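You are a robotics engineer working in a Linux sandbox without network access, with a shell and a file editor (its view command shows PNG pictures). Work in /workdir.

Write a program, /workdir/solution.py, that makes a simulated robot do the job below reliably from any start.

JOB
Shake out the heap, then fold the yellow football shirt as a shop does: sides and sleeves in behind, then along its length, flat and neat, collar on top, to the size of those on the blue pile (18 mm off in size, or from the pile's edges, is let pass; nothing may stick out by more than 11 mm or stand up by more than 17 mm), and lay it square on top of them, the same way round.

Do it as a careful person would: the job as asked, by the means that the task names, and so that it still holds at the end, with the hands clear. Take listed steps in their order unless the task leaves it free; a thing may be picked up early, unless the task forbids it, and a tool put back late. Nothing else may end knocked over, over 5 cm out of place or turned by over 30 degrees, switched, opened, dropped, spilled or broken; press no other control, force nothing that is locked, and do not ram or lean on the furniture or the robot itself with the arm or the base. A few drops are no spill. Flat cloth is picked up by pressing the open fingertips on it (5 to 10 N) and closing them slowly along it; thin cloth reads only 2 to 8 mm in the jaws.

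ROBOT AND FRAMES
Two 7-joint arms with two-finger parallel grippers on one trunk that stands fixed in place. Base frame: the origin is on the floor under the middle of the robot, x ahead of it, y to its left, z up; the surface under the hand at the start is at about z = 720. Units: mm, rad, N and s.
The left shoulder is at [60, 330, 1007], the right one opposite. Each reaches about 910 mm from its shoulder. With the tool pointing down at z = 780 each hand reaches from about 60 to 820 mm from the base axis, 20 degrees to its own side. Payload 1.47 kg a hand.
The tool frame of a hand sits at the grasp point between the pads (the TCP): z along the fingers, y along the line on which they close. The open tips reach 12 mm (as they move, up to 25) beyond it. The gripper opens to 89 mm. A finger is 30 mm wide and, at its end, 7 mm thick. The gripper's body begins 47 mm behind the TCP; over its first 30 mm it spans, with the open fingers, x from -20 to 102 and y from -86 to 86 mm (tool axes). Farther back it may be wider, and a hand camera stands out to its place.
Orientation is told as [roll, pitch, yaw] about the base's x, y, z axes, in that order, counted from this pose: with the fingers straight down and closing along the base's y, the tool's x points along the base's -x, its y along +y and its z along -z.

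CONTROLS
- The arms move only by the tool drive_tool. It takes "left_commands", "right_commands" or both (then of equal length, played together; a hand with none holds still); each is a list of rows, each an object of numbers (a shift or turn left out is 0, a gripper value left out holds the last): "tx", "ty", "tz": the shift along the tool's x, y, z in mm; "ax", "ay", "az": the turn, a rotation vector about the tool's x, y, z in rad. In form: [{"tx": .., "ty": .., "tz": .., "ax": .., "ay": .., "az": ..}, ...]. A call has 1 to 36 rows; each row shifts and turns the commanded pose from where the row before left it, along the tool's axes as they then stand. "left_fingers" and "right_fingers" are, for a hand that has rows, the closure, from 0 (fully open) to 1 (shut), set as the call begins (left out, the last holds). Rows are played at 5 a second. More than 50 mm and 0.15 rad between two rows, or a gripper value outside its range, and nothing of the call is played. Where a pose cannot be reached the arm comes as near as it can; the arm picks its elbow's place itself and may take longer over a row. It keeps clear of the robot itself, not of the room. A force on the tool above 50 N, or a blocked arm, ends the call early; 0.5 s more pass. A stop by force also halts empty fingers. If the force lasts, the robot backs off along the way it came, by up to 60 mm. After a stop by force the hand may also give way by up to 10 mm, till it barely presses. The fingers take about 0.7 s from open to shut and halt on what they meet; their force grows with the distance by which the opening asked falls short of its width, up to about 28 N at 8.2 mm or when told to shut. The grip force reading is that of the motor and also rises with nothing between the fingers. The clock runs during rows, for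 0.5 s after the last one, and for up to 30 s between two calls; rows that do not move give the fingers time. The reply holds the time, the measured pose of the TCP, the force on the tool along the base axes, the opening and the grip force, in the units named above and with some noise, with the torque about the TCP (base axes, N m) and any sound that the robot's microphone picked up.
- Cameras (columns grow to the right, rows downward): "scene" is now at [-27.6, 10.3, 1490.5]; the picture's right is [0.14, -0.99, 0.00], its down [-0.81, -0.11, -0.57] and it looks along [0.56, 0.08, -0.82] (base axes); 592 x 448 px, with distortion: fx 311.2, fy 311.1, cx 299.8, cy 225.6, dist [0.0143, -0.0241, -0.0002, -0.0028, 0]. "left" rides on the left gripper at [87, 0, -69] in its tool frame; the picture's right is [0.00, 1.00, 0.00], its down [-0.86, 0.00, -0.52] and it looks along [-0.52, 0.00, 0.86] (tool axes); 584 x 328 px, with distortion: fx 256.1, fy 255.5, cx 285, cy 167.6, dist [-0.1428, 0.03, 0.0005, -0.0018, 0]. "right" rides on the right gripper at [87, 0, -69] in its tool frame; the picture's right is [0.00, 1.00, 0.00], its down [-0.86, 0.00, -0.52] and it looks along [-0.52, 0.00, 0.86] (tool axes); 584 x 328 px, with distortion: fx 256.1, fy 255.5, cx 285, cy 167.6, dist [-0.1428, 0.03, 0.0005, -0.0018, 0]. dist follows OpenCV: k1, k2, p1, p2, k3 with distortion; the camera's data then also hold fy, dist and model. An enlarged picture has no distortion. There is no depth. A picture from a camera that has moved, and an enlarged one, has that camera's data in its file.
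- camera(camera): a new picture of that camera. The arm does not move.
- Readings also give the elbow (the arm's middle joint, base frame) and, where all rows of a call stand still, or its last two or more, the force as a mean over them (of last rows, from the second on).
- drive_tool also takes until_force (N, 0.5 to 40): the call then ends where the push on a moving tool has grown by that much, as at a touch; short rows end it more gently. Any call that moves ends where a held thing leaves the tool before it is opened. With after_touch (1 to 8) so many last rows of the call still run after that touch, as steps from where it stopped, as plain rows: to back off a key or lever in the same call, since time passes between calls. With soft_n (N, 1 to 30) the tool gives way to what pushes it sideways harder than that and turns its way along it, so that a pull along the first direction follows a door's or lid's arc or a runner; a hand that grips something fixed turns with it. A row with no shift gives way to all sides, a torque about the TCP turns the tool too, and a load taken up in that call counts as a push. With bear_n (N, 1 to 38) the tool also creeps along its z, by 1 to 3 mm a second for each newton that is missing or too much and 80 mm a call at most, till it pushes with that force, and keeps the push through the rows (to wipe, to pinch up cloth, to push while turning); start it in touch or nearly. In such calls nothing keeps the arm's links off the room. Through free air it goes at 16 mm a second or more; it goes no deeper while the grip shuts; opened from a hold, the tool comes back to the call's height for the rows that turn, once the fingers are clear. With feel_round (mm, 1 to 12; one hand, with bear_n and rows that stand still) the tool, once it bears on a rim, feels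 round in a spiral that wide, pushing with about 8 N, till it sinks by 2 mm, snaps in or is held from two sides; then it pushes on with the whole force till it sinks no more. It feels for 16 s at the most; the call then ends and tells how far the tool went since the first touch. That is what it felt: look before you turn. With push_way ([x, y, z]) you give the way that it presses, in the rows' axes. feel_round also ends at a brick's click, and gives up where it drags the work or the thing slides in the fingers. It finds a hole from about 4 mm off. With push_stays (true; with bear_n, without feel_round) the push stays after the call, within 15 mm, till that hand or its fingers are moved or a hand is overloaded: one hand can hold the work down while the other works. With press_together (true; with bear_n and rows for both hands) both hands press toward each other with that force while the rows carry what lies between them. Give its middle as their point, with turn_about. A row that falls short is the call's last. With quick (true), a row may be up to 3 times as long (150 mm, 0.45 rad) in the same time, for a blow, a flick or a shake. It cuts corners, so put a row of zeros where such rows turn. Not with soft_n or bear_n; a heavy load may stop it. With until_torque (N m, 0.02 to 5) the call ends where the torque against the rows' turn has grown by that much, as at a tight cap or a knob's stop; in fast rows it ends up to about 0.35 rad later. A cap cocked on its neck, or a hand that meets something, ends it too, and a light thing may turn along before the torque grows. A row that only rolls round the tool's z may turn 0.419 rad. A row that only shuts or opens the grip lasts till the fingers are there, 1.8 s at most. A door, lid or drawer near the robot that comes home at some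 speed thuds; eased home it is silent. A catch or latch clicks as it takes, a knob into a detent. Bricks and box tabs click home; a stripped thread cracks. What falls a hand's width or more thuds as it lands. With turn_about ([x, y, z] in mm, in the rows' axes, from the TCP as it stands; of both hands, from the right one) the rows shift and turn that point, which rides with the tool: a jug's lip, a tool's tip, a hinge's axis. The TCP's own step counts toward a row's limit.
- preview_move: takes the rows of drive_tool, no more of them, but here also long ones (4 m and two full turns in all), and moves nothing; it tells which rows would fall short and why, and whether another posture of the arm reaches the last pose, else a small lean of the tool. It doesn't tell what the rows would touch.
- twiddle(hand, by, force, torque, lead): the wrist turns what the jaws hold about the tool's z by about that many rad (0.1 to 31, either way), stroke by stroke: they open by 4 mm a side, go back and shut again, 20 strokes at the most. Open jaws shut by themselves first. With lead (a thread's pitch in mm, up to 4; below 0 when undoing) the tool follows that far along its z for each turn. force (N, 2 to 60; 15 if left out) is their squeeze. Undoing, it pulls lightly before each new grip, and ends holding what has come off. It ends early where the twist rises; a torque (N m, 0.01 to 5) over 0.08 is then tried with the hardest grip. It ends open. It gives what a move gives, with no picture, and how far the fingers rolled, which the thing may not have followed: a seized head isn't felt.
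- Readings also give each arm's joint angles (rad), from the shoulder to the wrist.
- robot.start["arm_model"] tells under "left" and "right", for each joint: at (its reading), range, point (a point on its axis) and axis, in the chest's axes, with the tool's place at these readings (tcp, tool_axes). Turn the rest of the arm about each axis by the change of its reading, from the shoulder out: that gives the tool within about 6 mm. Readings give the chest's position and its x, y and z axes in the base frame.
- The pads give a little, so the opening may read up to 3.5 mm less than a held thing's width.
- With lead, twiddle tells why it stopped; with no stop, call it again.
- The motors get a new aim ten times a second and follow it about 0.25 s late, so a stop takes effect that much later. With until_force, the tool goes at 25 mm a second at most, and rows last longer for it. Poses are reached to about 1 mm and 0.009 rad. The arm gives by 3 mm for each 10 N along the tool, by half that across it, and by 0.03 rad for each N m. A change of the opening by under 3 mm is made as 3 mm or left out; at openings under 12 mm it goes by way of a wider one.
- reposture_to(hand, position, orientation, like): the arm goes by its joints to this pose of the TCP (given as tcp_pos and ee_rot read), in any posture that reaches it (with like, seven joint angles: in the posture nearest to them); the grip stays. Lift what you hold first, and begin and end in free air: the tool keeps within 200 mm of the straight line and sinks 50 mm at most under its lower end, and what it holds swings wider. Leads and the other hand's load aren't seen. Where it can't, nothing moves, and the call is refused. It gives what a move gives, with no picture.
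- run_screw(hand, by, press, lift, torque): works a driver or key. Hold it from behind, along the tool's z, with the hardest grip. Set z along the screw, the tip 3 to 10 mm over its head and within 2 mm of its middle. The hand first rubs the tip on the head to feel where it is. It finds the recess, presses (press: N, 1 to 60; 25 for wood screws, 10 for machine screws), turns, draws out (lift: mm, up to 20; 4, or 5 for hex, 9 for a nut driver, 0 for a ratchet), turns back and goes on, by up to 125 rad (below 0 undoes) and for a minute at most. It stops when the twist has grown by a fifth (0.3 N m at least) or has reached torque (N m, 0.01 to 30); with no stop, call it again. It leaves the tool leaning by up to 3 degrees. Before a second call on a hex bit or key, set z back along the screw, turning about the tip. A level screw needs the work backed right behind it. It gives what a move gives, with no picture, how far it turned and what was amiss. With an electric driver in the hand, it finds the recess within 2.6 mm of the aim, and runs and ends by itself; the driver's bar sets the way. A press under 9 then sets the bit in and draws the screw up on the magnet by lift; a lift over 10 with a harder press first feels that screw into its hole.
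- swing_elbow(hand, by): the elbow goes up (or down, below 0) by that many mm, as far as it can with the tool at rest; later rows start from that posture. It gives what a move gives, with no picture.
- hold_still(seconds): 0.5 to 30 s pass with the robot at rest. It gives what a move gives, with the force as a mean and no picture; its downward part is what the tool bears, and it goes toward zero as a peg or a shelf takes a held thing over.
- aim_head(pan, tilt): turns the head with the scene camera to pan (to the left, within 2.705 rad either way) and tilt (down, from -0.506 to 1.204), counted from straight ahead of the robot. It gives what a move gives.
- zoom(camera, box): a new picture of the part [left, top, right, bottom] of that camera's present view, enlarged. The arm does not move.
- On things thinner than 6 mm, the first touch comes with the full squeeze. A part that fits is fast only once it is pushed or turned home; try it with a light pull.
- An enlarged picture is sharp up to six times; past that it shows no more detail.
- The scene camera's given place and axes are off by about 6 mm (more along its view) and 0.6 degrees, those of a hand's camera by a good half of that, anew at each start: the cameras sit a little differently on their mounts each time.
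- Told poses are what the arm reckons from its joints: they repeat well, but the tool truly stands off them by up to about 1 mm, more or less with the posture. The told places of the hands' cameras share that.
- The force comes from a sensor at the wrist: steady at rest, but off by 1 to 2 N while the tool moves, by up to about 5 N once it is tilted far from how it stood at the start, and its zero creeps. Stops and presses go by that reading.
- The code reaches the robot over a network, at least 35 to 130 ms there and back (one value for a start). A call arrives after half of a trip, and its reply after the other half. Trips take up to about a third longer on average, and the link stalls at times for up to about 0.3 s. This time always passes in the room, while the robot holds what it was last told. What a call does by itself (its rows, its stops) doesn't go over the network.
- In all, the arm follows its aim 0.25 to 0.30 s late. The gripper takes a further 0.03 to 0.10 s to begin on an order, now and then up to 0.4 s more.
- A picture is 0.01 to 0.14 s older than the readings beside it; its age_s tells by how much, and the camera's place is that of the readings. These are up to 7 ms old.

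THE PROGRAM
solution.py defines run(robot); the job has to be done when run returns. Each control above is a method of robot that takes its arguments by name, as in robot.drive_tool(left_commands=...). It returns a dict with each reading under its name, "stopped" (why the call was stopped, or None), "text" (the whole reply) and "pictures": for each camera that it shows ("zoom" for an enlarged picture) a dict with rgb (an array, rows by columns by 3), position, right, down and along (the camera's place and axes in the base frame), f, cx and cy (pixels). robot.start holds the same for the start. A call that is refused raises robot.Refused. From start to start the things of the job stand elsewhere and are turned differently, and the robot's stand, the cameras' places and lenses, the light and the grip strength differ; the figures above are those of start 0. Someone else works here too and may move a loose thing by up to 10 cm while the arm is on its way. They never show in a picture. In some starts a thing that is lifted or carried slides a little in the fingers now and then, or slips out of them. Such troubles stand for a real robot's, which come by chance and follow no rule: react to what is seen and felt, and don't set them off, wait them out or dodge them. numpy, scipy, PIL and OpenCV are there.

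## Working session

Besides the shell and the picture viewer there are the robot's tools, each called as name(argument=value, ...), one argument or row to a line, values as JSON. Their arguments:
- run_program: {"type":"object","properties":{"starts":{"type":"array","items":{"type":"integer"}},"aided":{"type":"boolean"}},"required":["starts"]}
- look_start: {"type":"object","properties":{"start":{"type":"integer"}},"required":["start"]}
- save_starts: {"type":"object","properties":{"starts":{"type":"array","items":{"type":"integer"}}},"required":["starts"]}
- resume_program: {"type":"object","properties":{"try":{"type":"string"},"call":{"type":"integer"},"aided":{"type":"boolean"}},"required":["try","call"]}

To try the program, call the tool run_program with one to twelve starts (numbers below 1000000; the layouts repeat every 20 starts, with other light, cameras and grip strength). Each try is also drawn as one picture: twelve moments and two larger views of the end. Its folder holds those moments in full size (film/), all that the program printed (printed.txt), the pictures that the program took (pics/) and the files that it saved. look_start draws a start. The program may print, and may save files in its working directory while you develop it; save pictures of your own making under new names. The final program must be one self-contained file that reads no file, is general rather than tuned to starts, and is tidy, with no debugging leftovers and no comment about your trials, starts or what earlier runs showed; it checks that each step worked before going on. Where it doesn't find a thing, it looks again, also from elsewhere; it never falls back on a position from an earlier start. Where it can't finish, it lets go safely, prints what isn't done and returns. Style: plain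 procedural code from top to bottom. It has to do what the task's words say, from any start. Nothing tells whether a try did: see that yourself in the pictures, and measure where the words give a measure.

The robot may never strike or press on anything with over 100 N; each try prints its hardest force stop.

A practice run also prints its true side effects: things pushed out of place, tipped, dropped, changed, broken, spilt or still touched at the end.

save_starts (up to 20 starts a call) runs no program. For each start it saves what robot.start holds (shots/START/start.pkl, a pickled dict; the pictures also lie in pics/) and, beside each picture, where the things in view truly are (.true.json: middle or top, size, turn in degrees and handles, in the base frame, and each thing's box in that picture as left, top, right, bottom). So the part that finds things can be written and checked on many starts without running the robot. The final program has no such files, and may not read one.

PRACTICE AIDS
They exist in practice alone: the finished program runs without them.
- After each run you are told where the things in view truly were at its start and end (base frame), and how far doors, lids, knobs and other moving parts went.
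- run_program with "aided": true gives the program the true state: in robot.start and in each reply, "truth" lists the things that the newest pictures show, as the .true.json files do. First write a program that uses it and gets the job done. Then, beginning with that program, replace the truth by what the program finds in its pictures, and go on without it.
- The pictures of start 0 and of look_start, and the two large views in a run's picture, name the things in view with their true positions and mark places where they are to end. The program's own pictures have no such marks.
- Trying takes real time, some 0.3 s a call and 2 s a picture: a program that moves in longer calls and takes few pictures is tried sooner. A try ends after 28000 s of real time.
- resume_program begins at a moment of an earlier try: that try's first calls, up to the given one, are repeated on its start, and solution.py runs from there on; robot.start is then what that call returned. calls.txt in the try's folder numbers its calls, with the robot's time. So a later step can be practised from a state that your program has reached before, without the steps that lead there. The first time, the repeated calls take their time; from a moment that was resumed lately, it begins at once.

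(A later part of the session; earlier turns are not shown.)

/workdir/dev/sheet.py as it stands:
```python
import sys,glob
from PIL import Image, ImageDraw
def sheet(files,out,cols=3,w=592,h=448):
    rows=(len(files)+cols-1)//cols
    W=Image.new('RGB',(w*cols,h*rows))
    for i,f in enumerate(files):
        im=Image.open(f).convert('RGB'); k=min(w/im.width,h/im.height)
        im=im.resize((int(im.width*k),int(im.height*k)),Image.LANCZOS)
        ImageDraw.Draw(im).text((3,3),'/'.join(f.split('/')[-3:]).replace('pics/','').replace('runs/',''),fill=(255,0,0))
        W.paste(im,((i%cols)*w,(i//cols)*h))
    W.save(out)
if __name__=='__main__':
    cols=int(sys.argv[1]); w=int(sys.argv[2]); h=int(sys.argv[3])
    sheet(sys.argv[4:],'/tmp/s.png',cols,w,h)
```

View /tmp/s1.png

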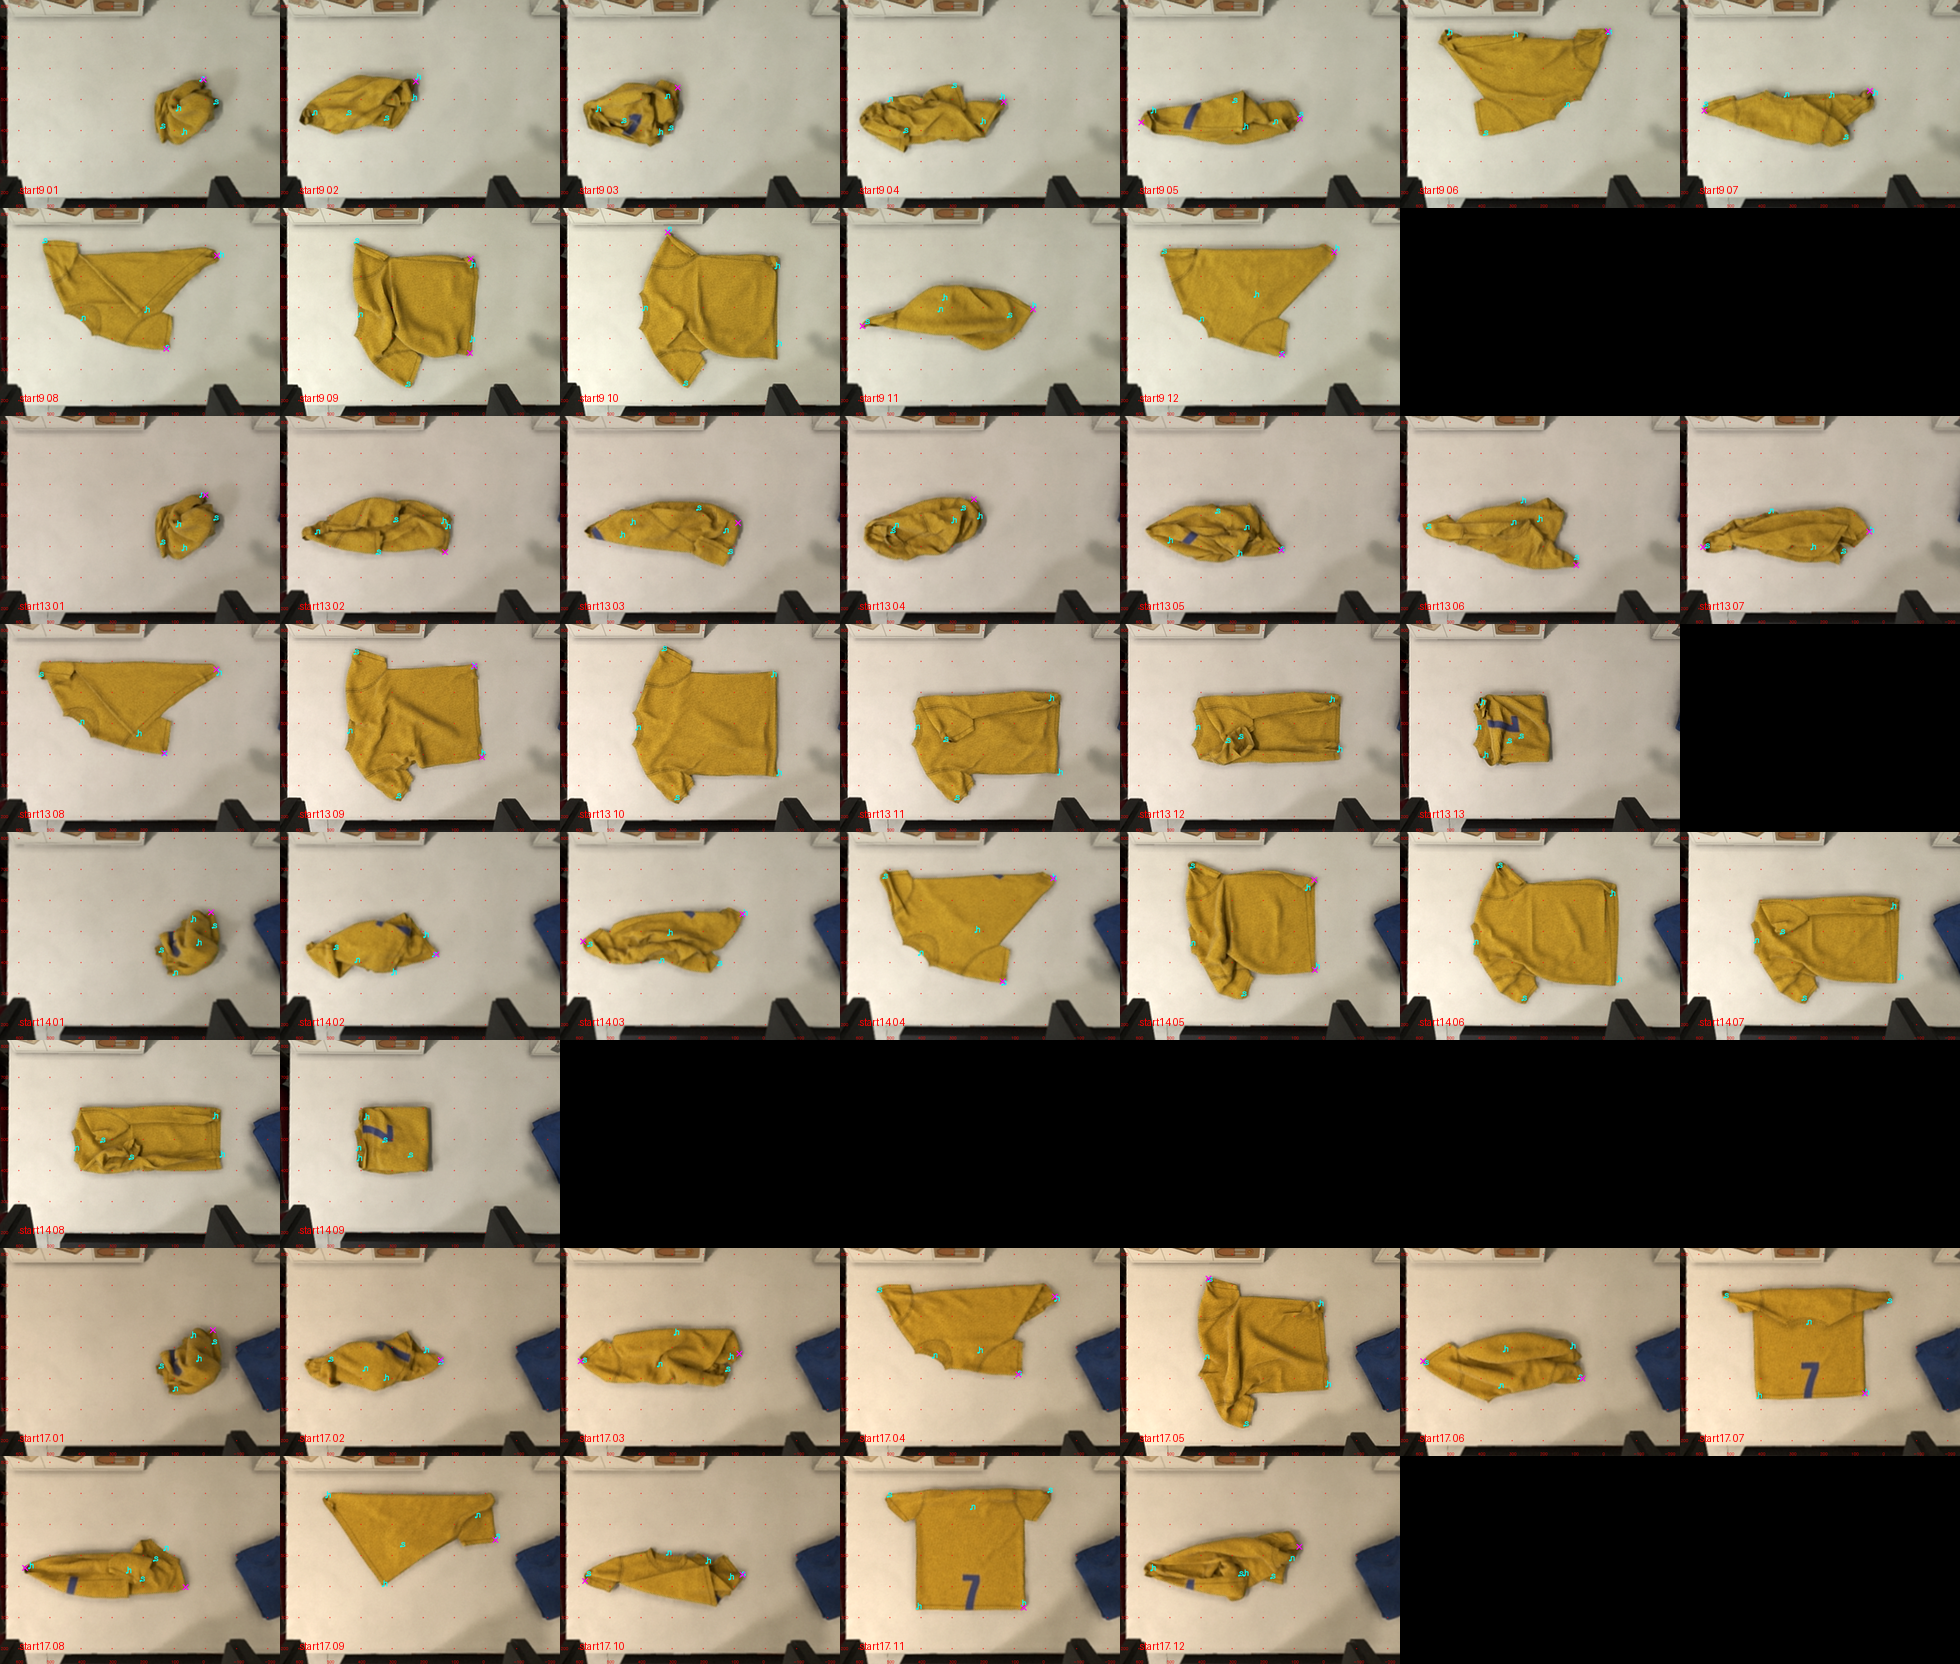

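View /tmp/s.png

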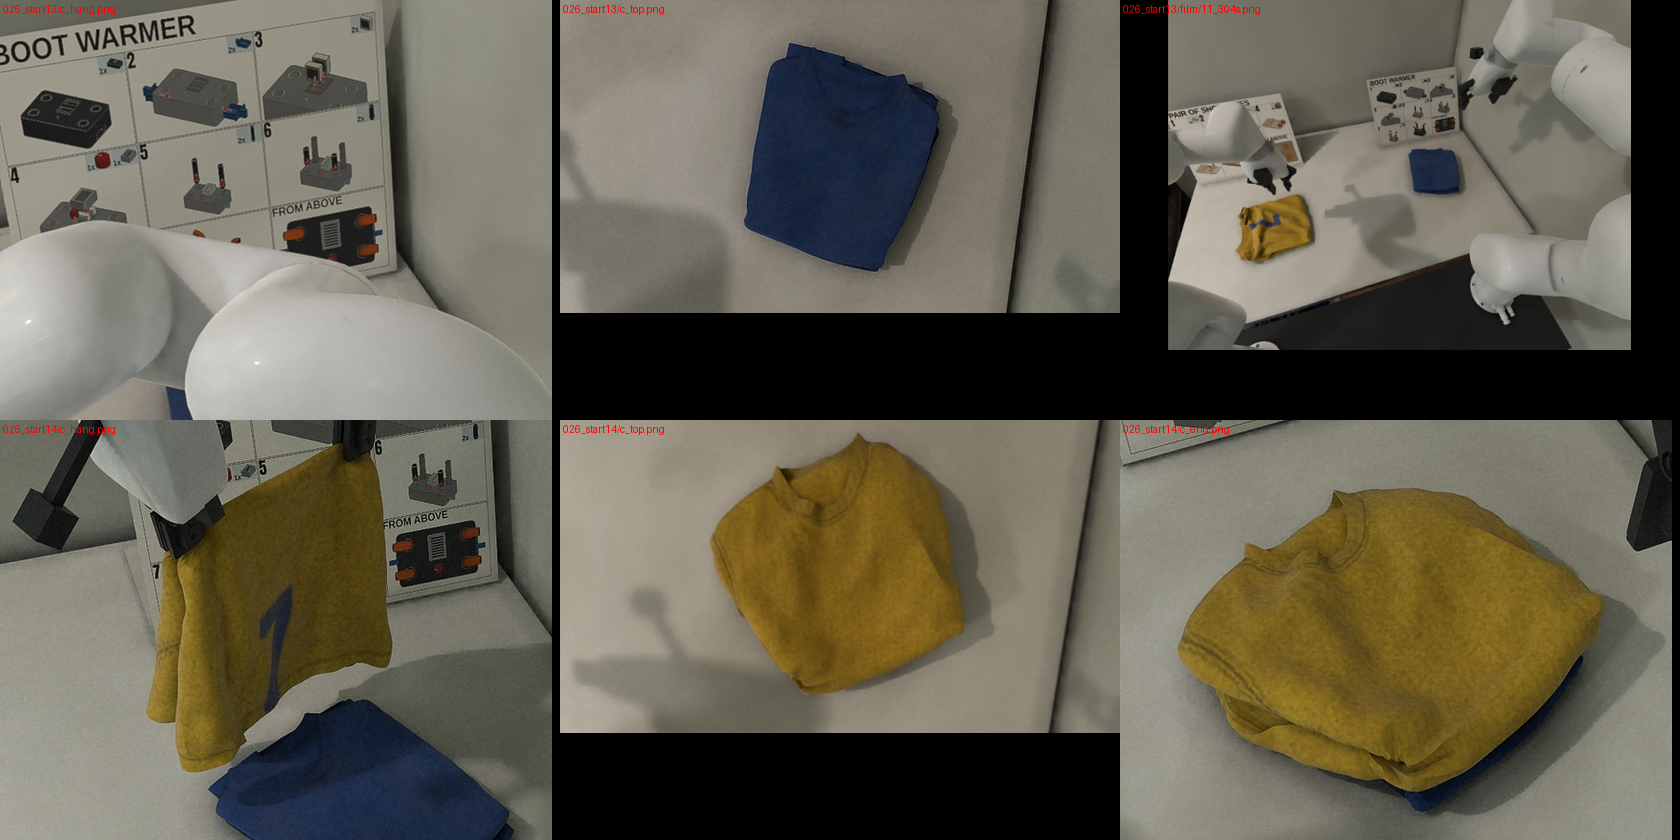

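```bash
cd /workdir/dev; R=../runs; for r in 009 010 011 012 013 014 015 016 017 018; do echo "== $r $(ls $R/${r}_start0/ | grep -E '^(m|c_)' | tr '\n' ' ')"; done; for r in 011 012 013 014 015; do echo "== $r"; sed -n '/^def run/,$p' $R/${r}_start0/solution.py | cut -c1-220; done
```

```text
== 009 m01_a.png m02_b.png 
== 010 m01_b.png 
== 011 m01_near.png m02_far.png 
== 012 c_far1.png c_far2.png c_near1.png c_near2.png c_pile.png c_pile2.png 
== 013 
== 014 m01_b.png 
== 015 m01_b.png 
== 016 m01_b.png 
== 017 m01_b.png 
== 018 m01_b.png 
== 011
def run(robot):
    begin(robot)
    O=np.array([507.,-42]); a=unit([-0.032,1]); b=np.array([a[1],-a[0]])
    pinch({'left':(np.array([310.,335]),b),'right':(O-b*155+a*18,b)})
    fold_over(HANDS,O-b*103,b)
    release(HANDS)
    look('near')
    pinch({'left':(np.array([718.,335]),b),'right':(O+b*155+a*18,b)})
    fold_over(HANDS,O+b*103,-b)
    release(HANDS)
    look('far')
== 012
def run(robot):
    begin(robot)
    move({'left':([560,330,950],np.pi,[0,-0.35,0])},step=100)
    closeup('far1','left',[680,320,730],260)
    move({'left':([620,130,860],np.pi/2,[0.9,0,0])},step=100)
    closeup('far2','left',[690,310,730],220)
    move({'left':([400,330,950],np.pi,[0,0,0]),'right':([450,-220,1000],-np.pi,[0,-0.3,0])},step=100)
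    closeup('near1','left',[340,320,730],260)
    closeup('pile','right',[477,-218,760],560)
    closeup('pile2','right',[477,-218,760],400,'scene')
    closeup('near2','right',[340,320,730],250,'scene')
== 013
def run(robot):
    begin(robot)
    d=np.array([0,1.])
    pinch({'left':(np.array([632.,375]),d),'right':(np.array([352.,372]),d)})
    w=np.linalg.norm((tips('left')-tips('right'))[:2])
    log('w',w)
    yl,yr=S['yaw']['left'],S['yaw']['right']
    def P(y,z,x=500):
        return {'left':at_tip('left',[x+w/2,y,z],yl,axis=d),'right':at_tip('right',[x-w/2,y,z],yr,axis=d)}
    move(P(340,800),P(0,1150),P(0,1250),step=60)
    move(P(0,1170),P(0,1170),P(0,1250),P(0,1250),P(0,1170),P(0,1170),P(0,1250),step=100)
    call('aim_head',pan=0.1,tilt=0.75)
    call('camera',camera='scene')
    move(P(-60,1200),P(-60,1160),P(340,770),P(390,730),step=45)
    release(HANDS)
    look('b')
== 014
def run(robot):
    begin(robot)
    d=np.array([0,1.]); e=np.array([1.,0])
    for yl,yr in ((np.pi,0),(np.pi/2,-np.pi/2),(np.pi,-np.pi/2),(np.pi,-0.4)):
      for y in (330,375,420):
        def Q(y,z,x=492,w=280): return {'left':at_tip('left',[x+w/2,y,z],yl),'right':at_tip('right',[x-w/2,y,z],yr)}
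        log(yl,yr,y,preview(Q(0,1200),Q(y/2,1000),Q(y,730)))
    S['pref']={'left':np.pi,'right':0}
    move({'left':([640,300,1000],np.pi),'right':([340,0,1000],0)},step=100)
    pinch({'left':(np.array([632.,375]),d),'right':(np.array([352.,372]),e)})
    w=np.linalg.norm((tips('left')-tips('right'))[:2])
    log('w',w)
    yl,yr=S['yaw']['left'],S['yaw']['right']
    def P(y,z,x=500):
        return {'left':at_tip('left',[x+w/2,y,z],yl),'right':at_tip('right',[x-w/2,y,z],yr)}
    move(P(340,800),P(0,1150),P(0,1250),step=60)
    move(P(0,1170),P(0,1170),P(0,1250),P(0,1250),P(0,1170),P(0,1170),P(0,1250),step=100)
    call('aim_head',pan=0.1,tilt=0.75)
    call('camera',camera='scene')
    move(P(-60,1200),P(-60,1160),P(340,770),P(390,730),step=45)
    release(HANDS)
    S['pref']={}
    look('b')
== 015
def run(robot):
    begin(robot)
    d=np.array([0,1.])
    S['pref']={'left':np.pi,'right':-np.pi}
    pinch({'left':(np.array([632.,7]),d),'right':(np.array([332.,12]),d)})
    w=np.linalg.norm((tips('left')-tips('right'))[:2])+3
    yl,yr=S['yaw']['left'],S['yaw']['right']
    def P(y,z,x=490):
        return {'left':at_tip('left',[x+w/2,y,z],yl),'right':at_tip('right',[x-w/2,y,z],yr)}
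    move(P(20,780,482),P(380,1140),P(440,1250),step=45)
    stay(HANDS,5)
    call('aim_head',pan=0.7,tilt=0.85)
    call('camera',camera='scene')
    move(P(440,1180),P(20,770),P(-30,732),step=45)
    release(HANDS)
    look('b')
```

```bash
cd /workdir/dev; R=../runs; for r in 009 010 016 017 018; do echo "== $r"; sed -n '/^def run/,$p' $R/${r}_start0/solution.py | cut -c1-200; done; python3 sheet.py 4 480 390 $R/009_start0/m0*.png $R/01{0,4,5,6,7,8}_start0/m01_b.png
```

```text
== 009
def run(robot):
    begin(robot)
    shot('a')
    pinch({'left':(np.array([297.,250]),np.array([1.,0.5]))})
    y=S['yaw']['left']
    move({'left':at_tip('left',[290,270,750],y)},{'left':at_tip('left',[285,325,740],y)},{'left':at_tip('left',[285,325,726],y)},step=20)
    release(['left'])
    look('b')
== 010
def run(robot):
    begin(robot)
    d=np.array([0,1.])
    pinch({'left':(np.array([668.,-20]),d),'right':(np.array([365.,-7]),d)})
    w=303
    yl,yr=S['yaw']['left'],S['yaw']['right']
    def P(y,z,x=505):
        return {'left':([x+w/2,y,z],yl),'right':([x-w/2,y,z],yr)}
    move(P(30,900),P(150,1270),step=60)
    best=200
    for y in (250,300,350,400,440):
        t=preview(P(y,1270),P(y,1220),P(-30,760)); log(y,t)
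        if t and 'every row' in t: best=y
    move(P(150,1180),P(150,1180),P(150,1270),P(150,1270),P(150,1180),P(150,1180),P(150,1270),step=100)
    call('aim_head',pan=0.3,tilt=0.75)
    call('camera',camera='scene')
    move(P(best,1270),P(best,1220),P(best-430,800),P(best-465,755),step=45)
    release(HANDS)
    look('b')
== 016
def run(robot):
    begin(robot)
    t=S['last']['time']
    d=np.array([0,1.])
    if t>140:
        S['pref']={'left':np.pi,'right':-np.pi}
        pinch({'left':(np.array([708.,-22]),d),'right':(np.array([400.,-24]),d)})
        p={h:tips(h) for h in HANDS}
        for dy,z in ((-10,750),(-50,775),(-70,775),(-70,770)):
            move({h:at_tip(h,[p[h][0],p[h][1]+dy,z],S['yaw'][h]) for h in HANDS},step=15)
        move({h:at_tip(h,[p[h][0],p[h][1]-50,740],S['yaw'][h]) for h in HANDS},step=15)
    elif t>110:
        B=np.array([297.,312]); D=np.array([328.,12])
        pinch({'right':(D,np.array([1.,0])),'left':(B,unit([0.87,0.5]))},0.65)
        w=np.linalg.norm((tips('left')-tips('right'))[:2]); log('w',w)
        yl,yr=S['yaw']['left'],S['yaw']['right']
        a0=np.arctan2(D[0]-B[0],B[1]-D[1])
        def P(x,z,a=0.0,y=150):
            e=np.array([-np.sin(a),np.cos(a),0])*w/2
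            return {h:at_tip(h,np.array([x,y,z])+SIDE[h]*e,(yl if h=='left' else yr)+a-a0) for h in HANDS}
        move(P(340,800,a0),P(480,1260),step=60)
        move(P(480,1170),P(480,1170),P(480,1260),P(480,1260),P(480,1170),P(480,1170),P(480,1260),step=100)
        call('aim_head',pan=0.3,tilt=0.75)
        call('camera',camera='scene')
        a=-0.18
        move(P(260,1240,a,140),P(260,1170,a,140),P(640,770,a,140),P(680,730,a,140),step=45)
    else:
        w=486
        yl,yr=S['yaw']['left'],S['yaw']['right']
        def P(y,z,a=-np.pi/2,x=505):
            e=np.array([-np.sin(a),np.cos(a),0])*w/2
            return {h:at_tip(h,np.array([x,y,z])+SIDE[h]*e,(yl if h=='left' else yr)+a) for h in HANDS}
        move(P(100,1200,-0.8),P(0,1150),step=60)
        move(P(0,1080),P(250,840),P(300,800),P(290,770),P(255,728),step=35)
    release(HANDS)
    move({'right':([330,tcp('right')[1]-150,950],)})
    look('b')
== 017
def run(robot):
    begin(robot)
    t=S['last']['time']
    d=np.array([0,1.])
    if t>140:
        S['pref']={'left':np.pi,'right':-np.pi}
        pinch({'left':(np.array([708.,-22]),d),'right':(np.array([400.,-24]),d)})
        p={h:tips(h) for h in HANDS}
        for dy,z in ((-10,750),(-50,775),(-70,775),(-70,770)):
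            move({h:at_tip(h,[p[h][0],p[h][1]+dy,z],S['yaw'][h]) for h in HANDS},step=15)
        move({h:at_tip(h,[p[h][0],p[h][1]-50,740],S['yaw'][h]) for h in HANDS},step=15)
    elif t>110:
        B=np.array([297.,312]); D=np.array([328.,12])
        pinch({'right':(D,np.array([1.,0])),'left':(B,unit([0.87,0.5]))},0.65)
        w=np.linalg.norm((tips('left')-tips('right'))[:2]); log('w',w)
        yl,yr=S['yaw']['left'],S['yaw']['right']
        a0=np.arctan2(D[0]-B[0],B[1]-D[1])
        def P(x,z,a=0.0,y=150):
            e=np.array([-np.sin(a),np.cos(a),0])*w/2
            return {h:at_tip(h,np.array([x,y,z])+SIDE[h]*e,(yl if h=='left' else yr)+a-a0) for h in HANDS}
        move(P(340,800,a0),P(480,1260),step=60)
        move(P(480,1170),P(480,1170),P(480,1260),P(480,1260),P(480,1170),P(480,1170),P(480,1260),step=100)
        call('aim_head',pan=0.3,tilt=0.75)
        call('camera',camera='scene')
        a=-0.18
        move(P(260,1240,a,140),P(260,1170,a,140),P(640,770,a,140),P(680,730,a,140),step=45)
    else:
        w=486
        yl,yr=S['yaw']['left'],S['yaw']['right']
        def P(y,z,a=-np.pi/2,x=505):
            e=np.array([-np.sin(a),np.cos(a),0])*w/2
            return {h:at_tip(h,np.array([x,y,z])+SIDE[h]*e,(yl if h=='left' else yr)+a) for h in HANDS}
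        move(P(100,1200,-0.8),P(0,1150),step=60)
        move(P(0,1080),P(250,840),P(300,800),P(290,770),P(255,728),step=35)
    release(HANDS)
    move({'right':([330,tcp('right')[1]-150,950],)})
    look('b')
== 018
def run(robot):
    begin(robot)
    t=S['last']['time']
    d=np.array([0,1.])
    if t>140:
        S['pref']={'left':np.pi,'right':-np.pi}
        pinch({'left':(np.array([708.,-22]),d),'right':(np.array([400.,-24]),d)})
        p={h:tips(h) for h in HANDS}
        for dy,z in ((-10,750),(-50,775),(-70,775),(-70,770)):
            move({h:at_tip(h,[p[h][0],p[h][1]+dy,z],S['yaw'][h]) for h in HANDS},step=15)
        move({h:at_tip(h,[p[h][0],p[h][1]-50,740],S['yaw'][h]) for h in HANDS},step=15)
    elif t>110:
        B=np.array([297.,312]); D=np.array([328.,12])
        pinch({'right':(D,np.array([1.,0])),'left':(B,unit([0.87,0.5]))},0.65)
        w=np.linalg.norm((tips('left')-tips('right'))[:2]); log('w',w)
        yl,yr=S['yaw']['left'],S['yaw']['right']
        a0=np.arctan2(D[0]-B[0],B[1]-D[1])
        def P(x,z,a=0.0,y=150):
            e=np.array([-np.sin(a),np.cos(a),0])*w/2
            return {h:at_tip(h,np.array([x,y,z])+SIDE[h]*e,(yl if h=='left' else yr)+a-a0) for h in HANDS}
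        move(P(340,800,a0),P(480,1260),step=60)
        move(P(480,1170),P(480,1170),P(480,1260),P(480,1260),P(480,1170),P(480,1170),P(480,1260),step=100)
        call('aim_head',pan=0.3,tilt=0.75)
        call('camera',camera='scene')
        a=-0.18
        move(P(260,1240,a,140),P(260,1170,a,140),P(640,770,a,140),P(680,730,a,140),step=45)
    else:
        w=486
        yl,yr=S['yaw']['left'],S['yaw']['right']
        def P(y,z,a=-np.pi/2,x=505):
            e=np.array([-np.sin(a),np.cos(a),0])*w/2
            return {h:at_tip(h,np.array([x,y,z])+SIDE[h]*e,(yl if h=='left' else yr)+a) for h in HANDS}
        move(P(100,1200,-0.8),P(0,1150),step=60)
        move(P(0,1080),P(250,840),P(300,800),P(290,770),P(255,728),step=35)
    release(HANDS)
    move({'right':([330,tcp('right')[1]-150,950],)})
    look('b')
```

View /tmp/s.png

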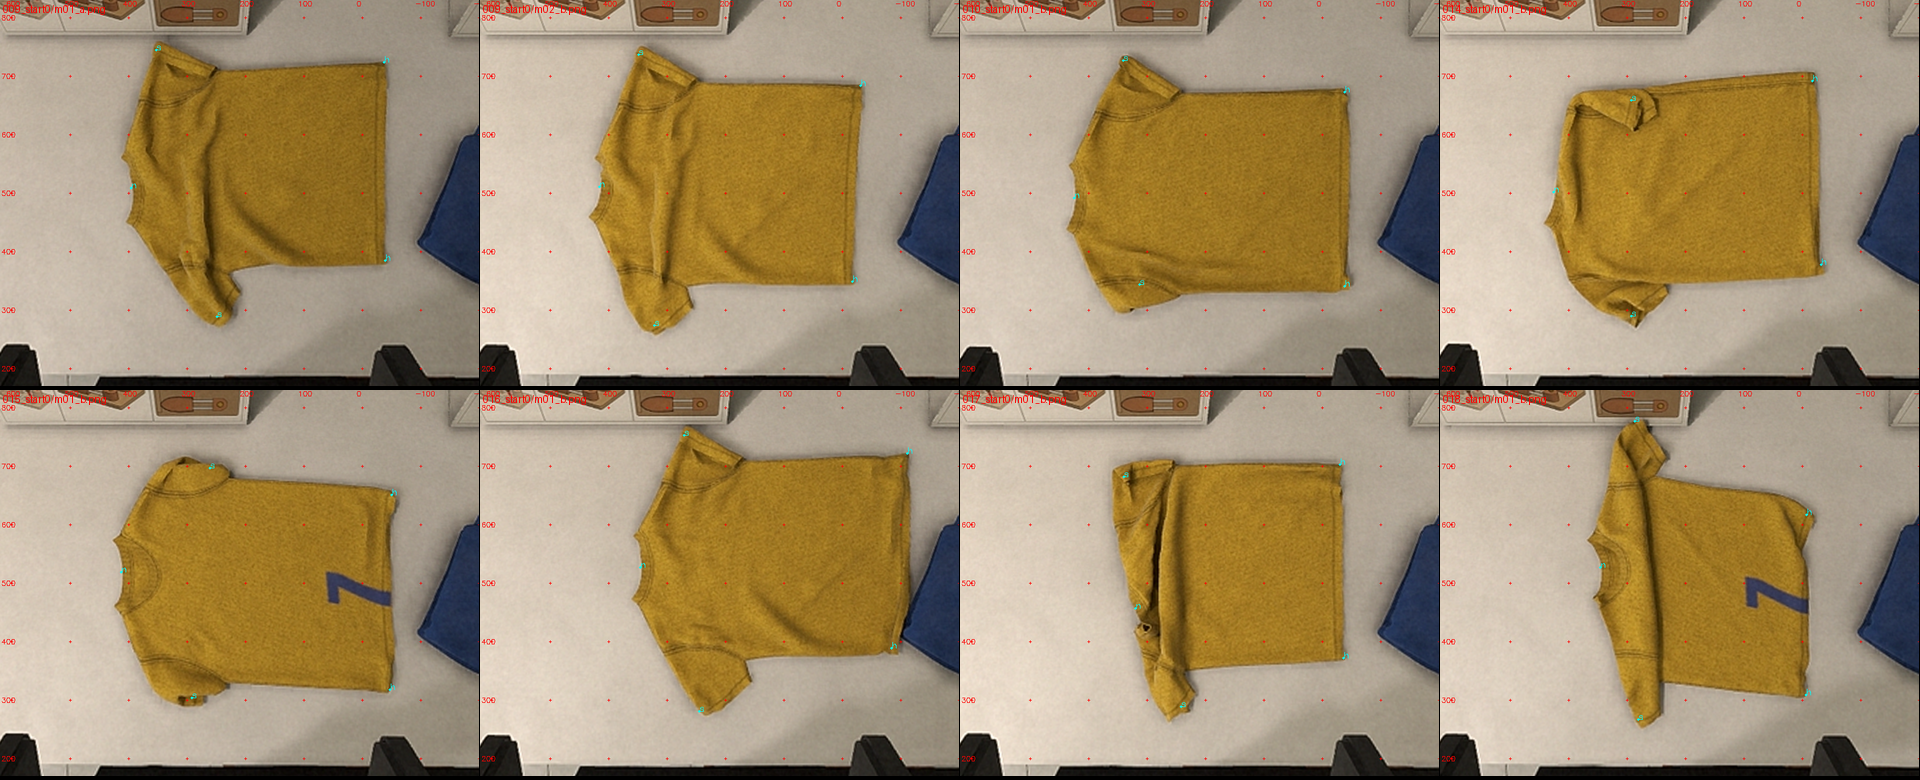

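```bash
cd /workdir/dev; R=../runs/026_start14; grep -n "zoom\|camera" $R/calls.txt | tail -16; grep "truth" $R/log.txt | uniq | tail -5; python3 sheet.py 3 660 491 $R/m0{6,7,8,9}.png ../runs/026_start13/m1{2,3}.png
```

```text
87:87 155.4 s zoom
97:97 178.7 s zoom
107:107 199.4 s zoom
108:108 200.0 s camera
111:111 203.7 s camera
119:119 221.8 s camera
120:120 221.9 s zoom
127:127 235.6 s camera
128:128 235.7 s camera
129:129 235.7 s zoom
132:132 237.5 s camera
133:133 237.5 s zoom
136:136 239.5 s camera
137:137 239.5 s zoom
140:140 242.8 s camera
141:141 242.9 s zoom
        truth [[568.0, -26.0, 727.0], [444.0, -48.0, 731.0], [437.0, 244.0, 748.0], [492.0, 336.0, 737.0]] neck [465.0, 421.0, 724.0] open 0.55 top 764.0
        truth [[565.0, 388.0, 742.0], [432.0, 411.0, 739.0], [444.0, 247.0, 739.0], [492.0, 329.0, 736.0]] neck [465.0, 414.0, 724.0] open 0.27 top 767.0
        truth [[527.0, -141.0, 817.0], [606.0, -325.0, 814.0], [622.0, -282.0, 931.0], [568.0, -190.0, 840.0]] neck [627.0, -241.0, 776.0] open 0.11 top 1042.0
        truth [[527.0, -141.0, 817.0], [606.0, -325.0, 814.0], [622.0, -282.0, 931.0], [568.0, -190.0, 840.0]] neck [627.0, -242.0, 776.0] open 0.11 top 1042.0
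        truth [[498.0, -147.0, 754.0], [581.0, -348.0, 767.0], [506.0, -341.0, 769.0], [522.0, -217.0, 775.0]] neck [620.0, -257.0, 745.0] open 0.35 top 800.0
```

View /tmp/s.png

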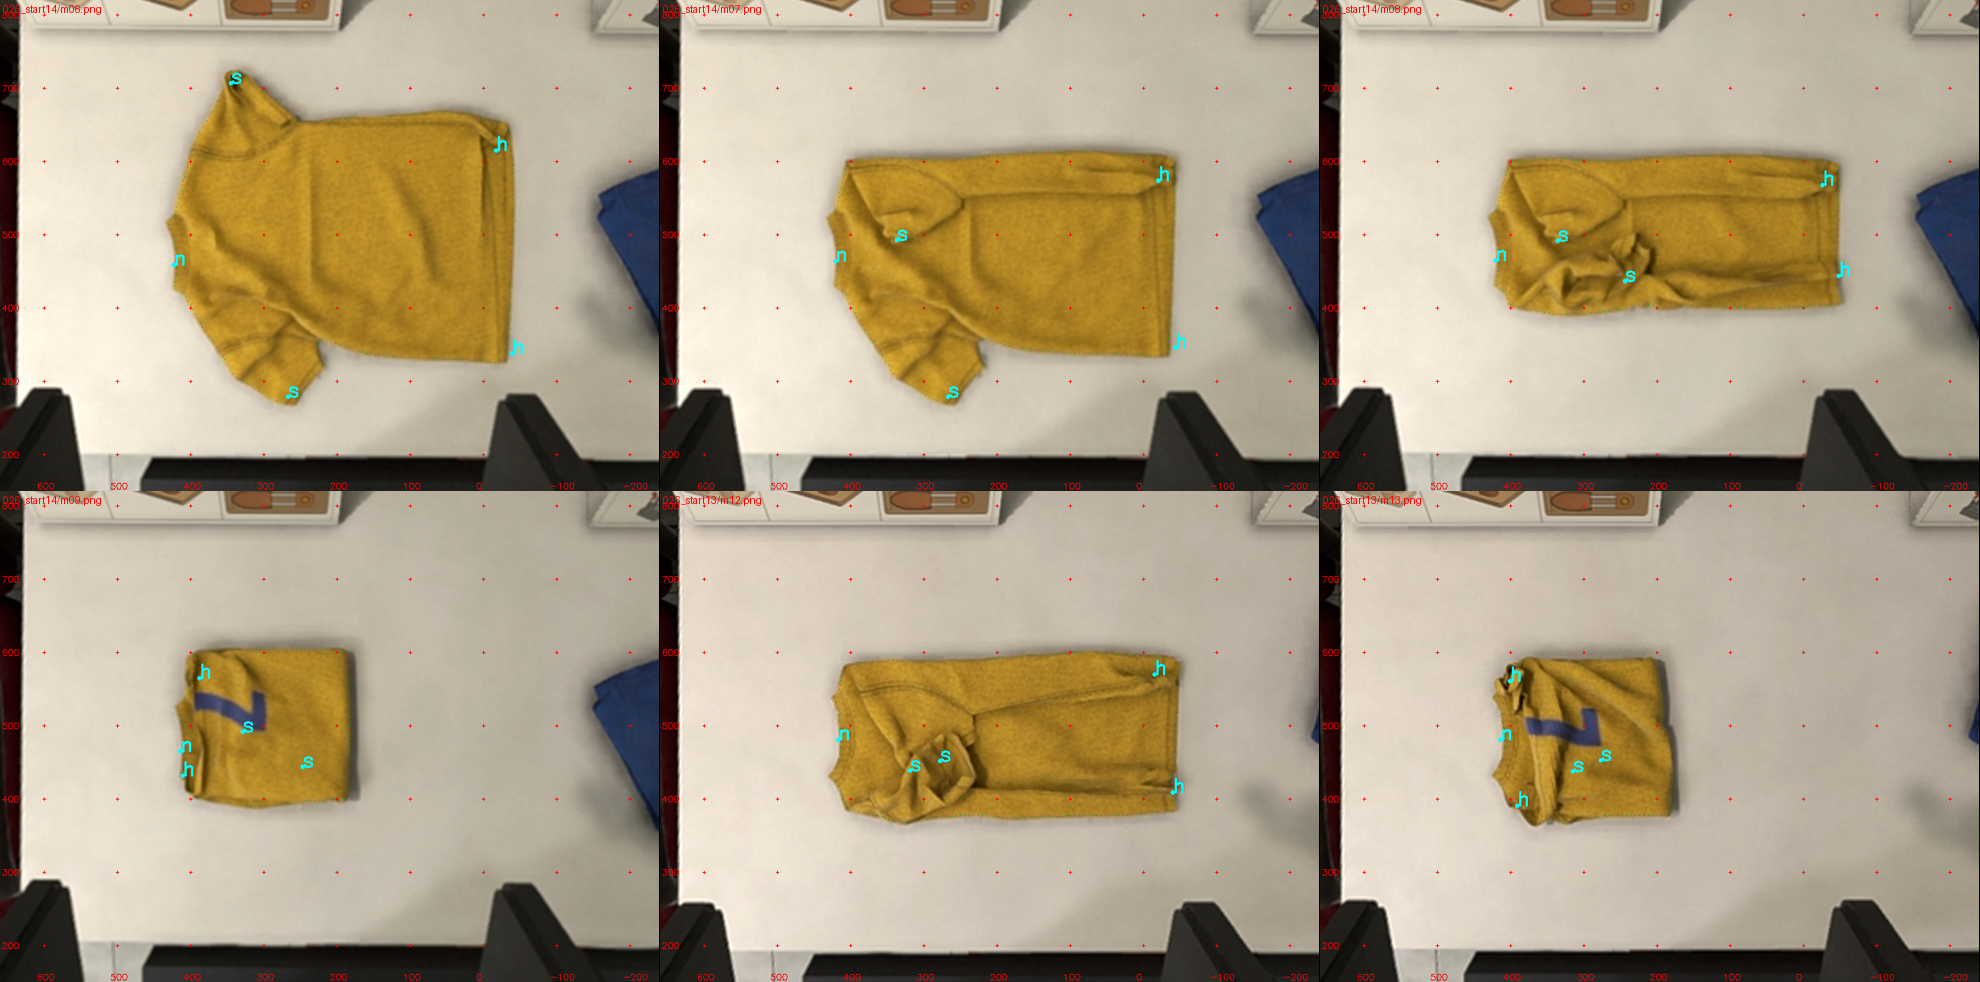

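```bash
cd /workdir; ls; ls dev; cat dev/build.sh; cat dev/a_motion.py
```

```text
__pycache__
dev
pics
runs
shots
solution.py
start0
a_motion.py
b_vision.py
back.py
base.py
build.sh
c_spread.py
d_fold.py
dbg.py
kin.py
lim.py
mock.py
mockall.py
old
pinches.py
prim.py
rows.py
sheet.py
show.sh
util.py
#!/bin/bash
# build.sh [extra files]: development build with the debugging hooks
cd /workdir/dev; cat a_motion.py b_vision.py c_spread.py d_fold.py dbg.py "$@" > ../solution.py; python3 -m py_compile ../solution.py
"""Shakes out a yellow shirt, folds it as a shop does and lays it on the blue pile."""
import cv2
import numpy as np
from scipy import ndimage
from scipy.spatial.transform import Rotation as Rot

HANDS = ("left", "right")
SIDE = {"left": 1, "right": -1}
SHOULDER = {h: np.array([60.0, 330.0 * SIDE[h], 1007.0]) for h in HANDS}
DOWN = np.diag([-1.0, 1.0, -1.0])
FINGERTIP = 26.0
TABLE, PILE_TOP = 720.0, 761.0
PILE_SIZE = (215.0, 244.0)
# The flat shirt: offset from its middle line, and distance from the hem.
HEM, ARMPIT, CUFF, SLEEVE, COLLAR = (167, 0), (170, 283), (210, 268), (260, 355), (57, 474)
S = {}


# ---------------------------------------------------------------- moving

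def unit(v):
    v = np.asarray(v, float)
    return v / max(np.linalg.norm(v), 1e-9)


def heading(angle):
    return np.array([np.cos(angle), np.sin(angle)])


def bearing(v):
    return np.arctan2(v[1], v[0])


def across(a):
    return np.array([a[1], -a[0]])


def call(name, **args):
    reply = getattr(S["robot"], name)(**args)
    if "left_tcp_pos" in reply:
        S["last"] = reply
    dbg_call(name, args, reply)  #DBG
    return reply


def tcp(h):
    return np.array(S["last"][h + "_tcp_pos"], float)


def frame(h):
    return Rot.from_euler("xyz", S["last"][h + "_ee_rot"]).as_matrix() @ DOWN


def aim(h):
    """The pose that the hand was last told to take, as far as it is known."""
    p, R = S["aim"].get(h, (tcp(h), frame(h)))
    return (p, R) if np.linalg.norm(p - tcp(h)) < 12 else (tcp(h), frame(h))


def tips(h):
    p, R = aim(h)
    return p + FINGERTIP * R[:, 2]


def tool(yaw, lean=(0, 0, 0)):
    return (Rot.from_rotvec(lean) * Rot.from_euler("z", yaw)).as_matrix() @ DOWN


def yaw_and_lean(h):
    """The hand's yaw, unwrapped by its last joint, and its lean as a rotation vector."""
    R = aim(h)[1]
    hinge = np.cross([0, 0, -1.0], R[:, 2])
    lean = unit(hinge) * np.arctan2(np.linalg.norm(hinge), -R[2, 2])
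    yaw = bearing((Rot.from_rotvec(-lean).as_matrix() @ R @ DOWN)[:, 0])
    near = SIDE[h] * (S["last"][h + "_joint angles"][6] + 2.7)
    return near + (yaw - near + np.pi) % (2 * np.pi) - np.pi, lean


def lean_for(h, tip, hinge=None):
    """The least lean (about the hinge, if one is given) with which the fingertips reach the point."""
    out = unit((tip - SHOULDER[h])[:2])
    hinge = across(out) if hinge is None else hinge * (1 if hinge @ across(out) >= 0 else -1)
    angles = np.concatenate([np.arange(0, 1.5, 0.02), -np.arange(0, 0.6, 0.02)])
    leans = np.outer(angles, [*hinge, 0])
    z = Rot.from_rotvec(leans).apply([0, 0, -1.0])
    wrist = tip - (247 + FINGERTIP) * z - SHOULDER[h]
    along = (wrist * z).sum(1)
    reach = np.hypot(along, np.linalg.norm(wrist - along[:, None] * z, axis=1) - 76)
    return leans[np.argmin(np.maximum(np.abs(reach - 400) - 215, 0) + 10 * np.abs(angles))]


def play(paths, fingers=None, **options):
    """Drives the hands along equally long lists of poses, one row for each pose."""
    for i in range(0, len(next(iter(paths.values()))), 36):
        args = {h + "_fingers": float(closure) for h, closure in (fingers or {}).items()}
        for h, path in paths.items():
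            p, R = aim(h)
            args[h + "_commands"] = []
            for q, Q in path[i:i + 36]:
                row = (*(R.T @ (q - p)), *Rot.from_matrix(R.T @ Q).as_rotvec())
                args[h + "_commands"].append(dict(zip(("tx", "ty", "tz", "ax", "ay", "az"), map(float, row))))
                p, R = q, Q
        reply = call("drive_tool", **args, **options)
        for h, path in paths.items():
            S["aim"][h] = path[i:i + 36][-1]
            if reply["stopped"] or "bear_n" in options or "out of reach" in reply["text"]:
                del S["aim"][h]
        if reply["stopped"]:
            return False
    return True


def move(*legs, step=45.0, fingers=None, **options):
    """Each leg maps a hand to (fingertip place, yaw, lean). With no yaw it is kept; with no lean it suits the reach."""
    quick = step > 45
    now = {h: (tips(h), *yaw_and_lean(h)) for leg in legs for h in leg}
    paths = {h: [] for h in now}
    for leg in legs:
        goal, rows = dict(now), 1
        for h, given in leg.items():
            p, yaw, lean = (*given, None, None)[:3]
            p = np.array(p, float)
            goal[h] = (p, now[h][1] if yaw is None else yaw, lean_for(h, p) if lean is None else np.array(lean, float))
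            shift, turn, tilt = (np.linalg.norm(b - a) for a, b in zip(now[h], goal[h]))
            rows = max(rows, int(np.ceil(max(shift / step, (turn + tilt) / (0.3 if quick else 0.13)) - 1e-6)))
        for h in now:
            for k in range(1, rows + 1):
                p, yaw, lean = (a + (b - a) * k / rows for a, b in zip(now[h], goal[h]))
                R = tool(yaw, lean)
                paths[h].append((p - FINGERTIP * R[:, 2], R))
        now = goal
    return play(paths, fingers, **({"quick": True} if quick else {}), **options)


def stay(hands, rows=1, fingers=None, **options):
    return play({h: [aim(h)] * rows for h in hands}, fingers, **options)


def shifted(hands, shift):
    return {h: (tips(h) + shift,) for h in hands}


def pair(middle, z, width, angle, yaws):
    """Both hands on a level line; at angle 0 it runs along y, and the hands turn with it."""
    return {h: ([*(middle + SIDE[h] * width / 2 * heading(angle + np.pi / 2)), z], yaws[h] + angle) for h in HANDS}


def jaw_yaw(way, near):
    """The yaw nearest to the given one at which the jaws close along that way."""
    return near + (bearing(way) - near) % np.pi - np.pi / 2


def holds(hands):
    return all(1.0 < S["last"][h + "_opening"] < 25 for h in hands)


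def pinch(spots, closure=0.68, z=TABLE):
    """Presses the open fingertips on the cloth at each hand's (place, yaw) and shuts them along it."""
    def above(height):
        return {h: ([*p, z + height], yaw, lean_for(h, np.array([*p, z]), heading(yaw + np.pi / 2)))
                for h, (p, yaw) in spots.items()}
    if not move(above(140), above(50), step=110, fingers={h: closure for h in spots}):
        return False
    move(above(6))
    stay(spots, 3, bear_n=6)
    stay(spots, 2, {h: 1 for h in spots}, bear_n=6)
    return holds(spots)


def release(hands, closure=0.68):
    stay(hands, 1, {h: closure for h in hands})
    move({h: (tips(h) - 90 * aim(h)[1][:, 2], None, yaw_and_lean(h)[1]) for h in hands})


def pull():
    """How hard the cloth draws the two hands toward each other."""
    force = np.subtract(S["last"]["right_ft_force"], S["last"]["left_ft_force"])
    return force @ unit(tips("left") - tips("right"))
```

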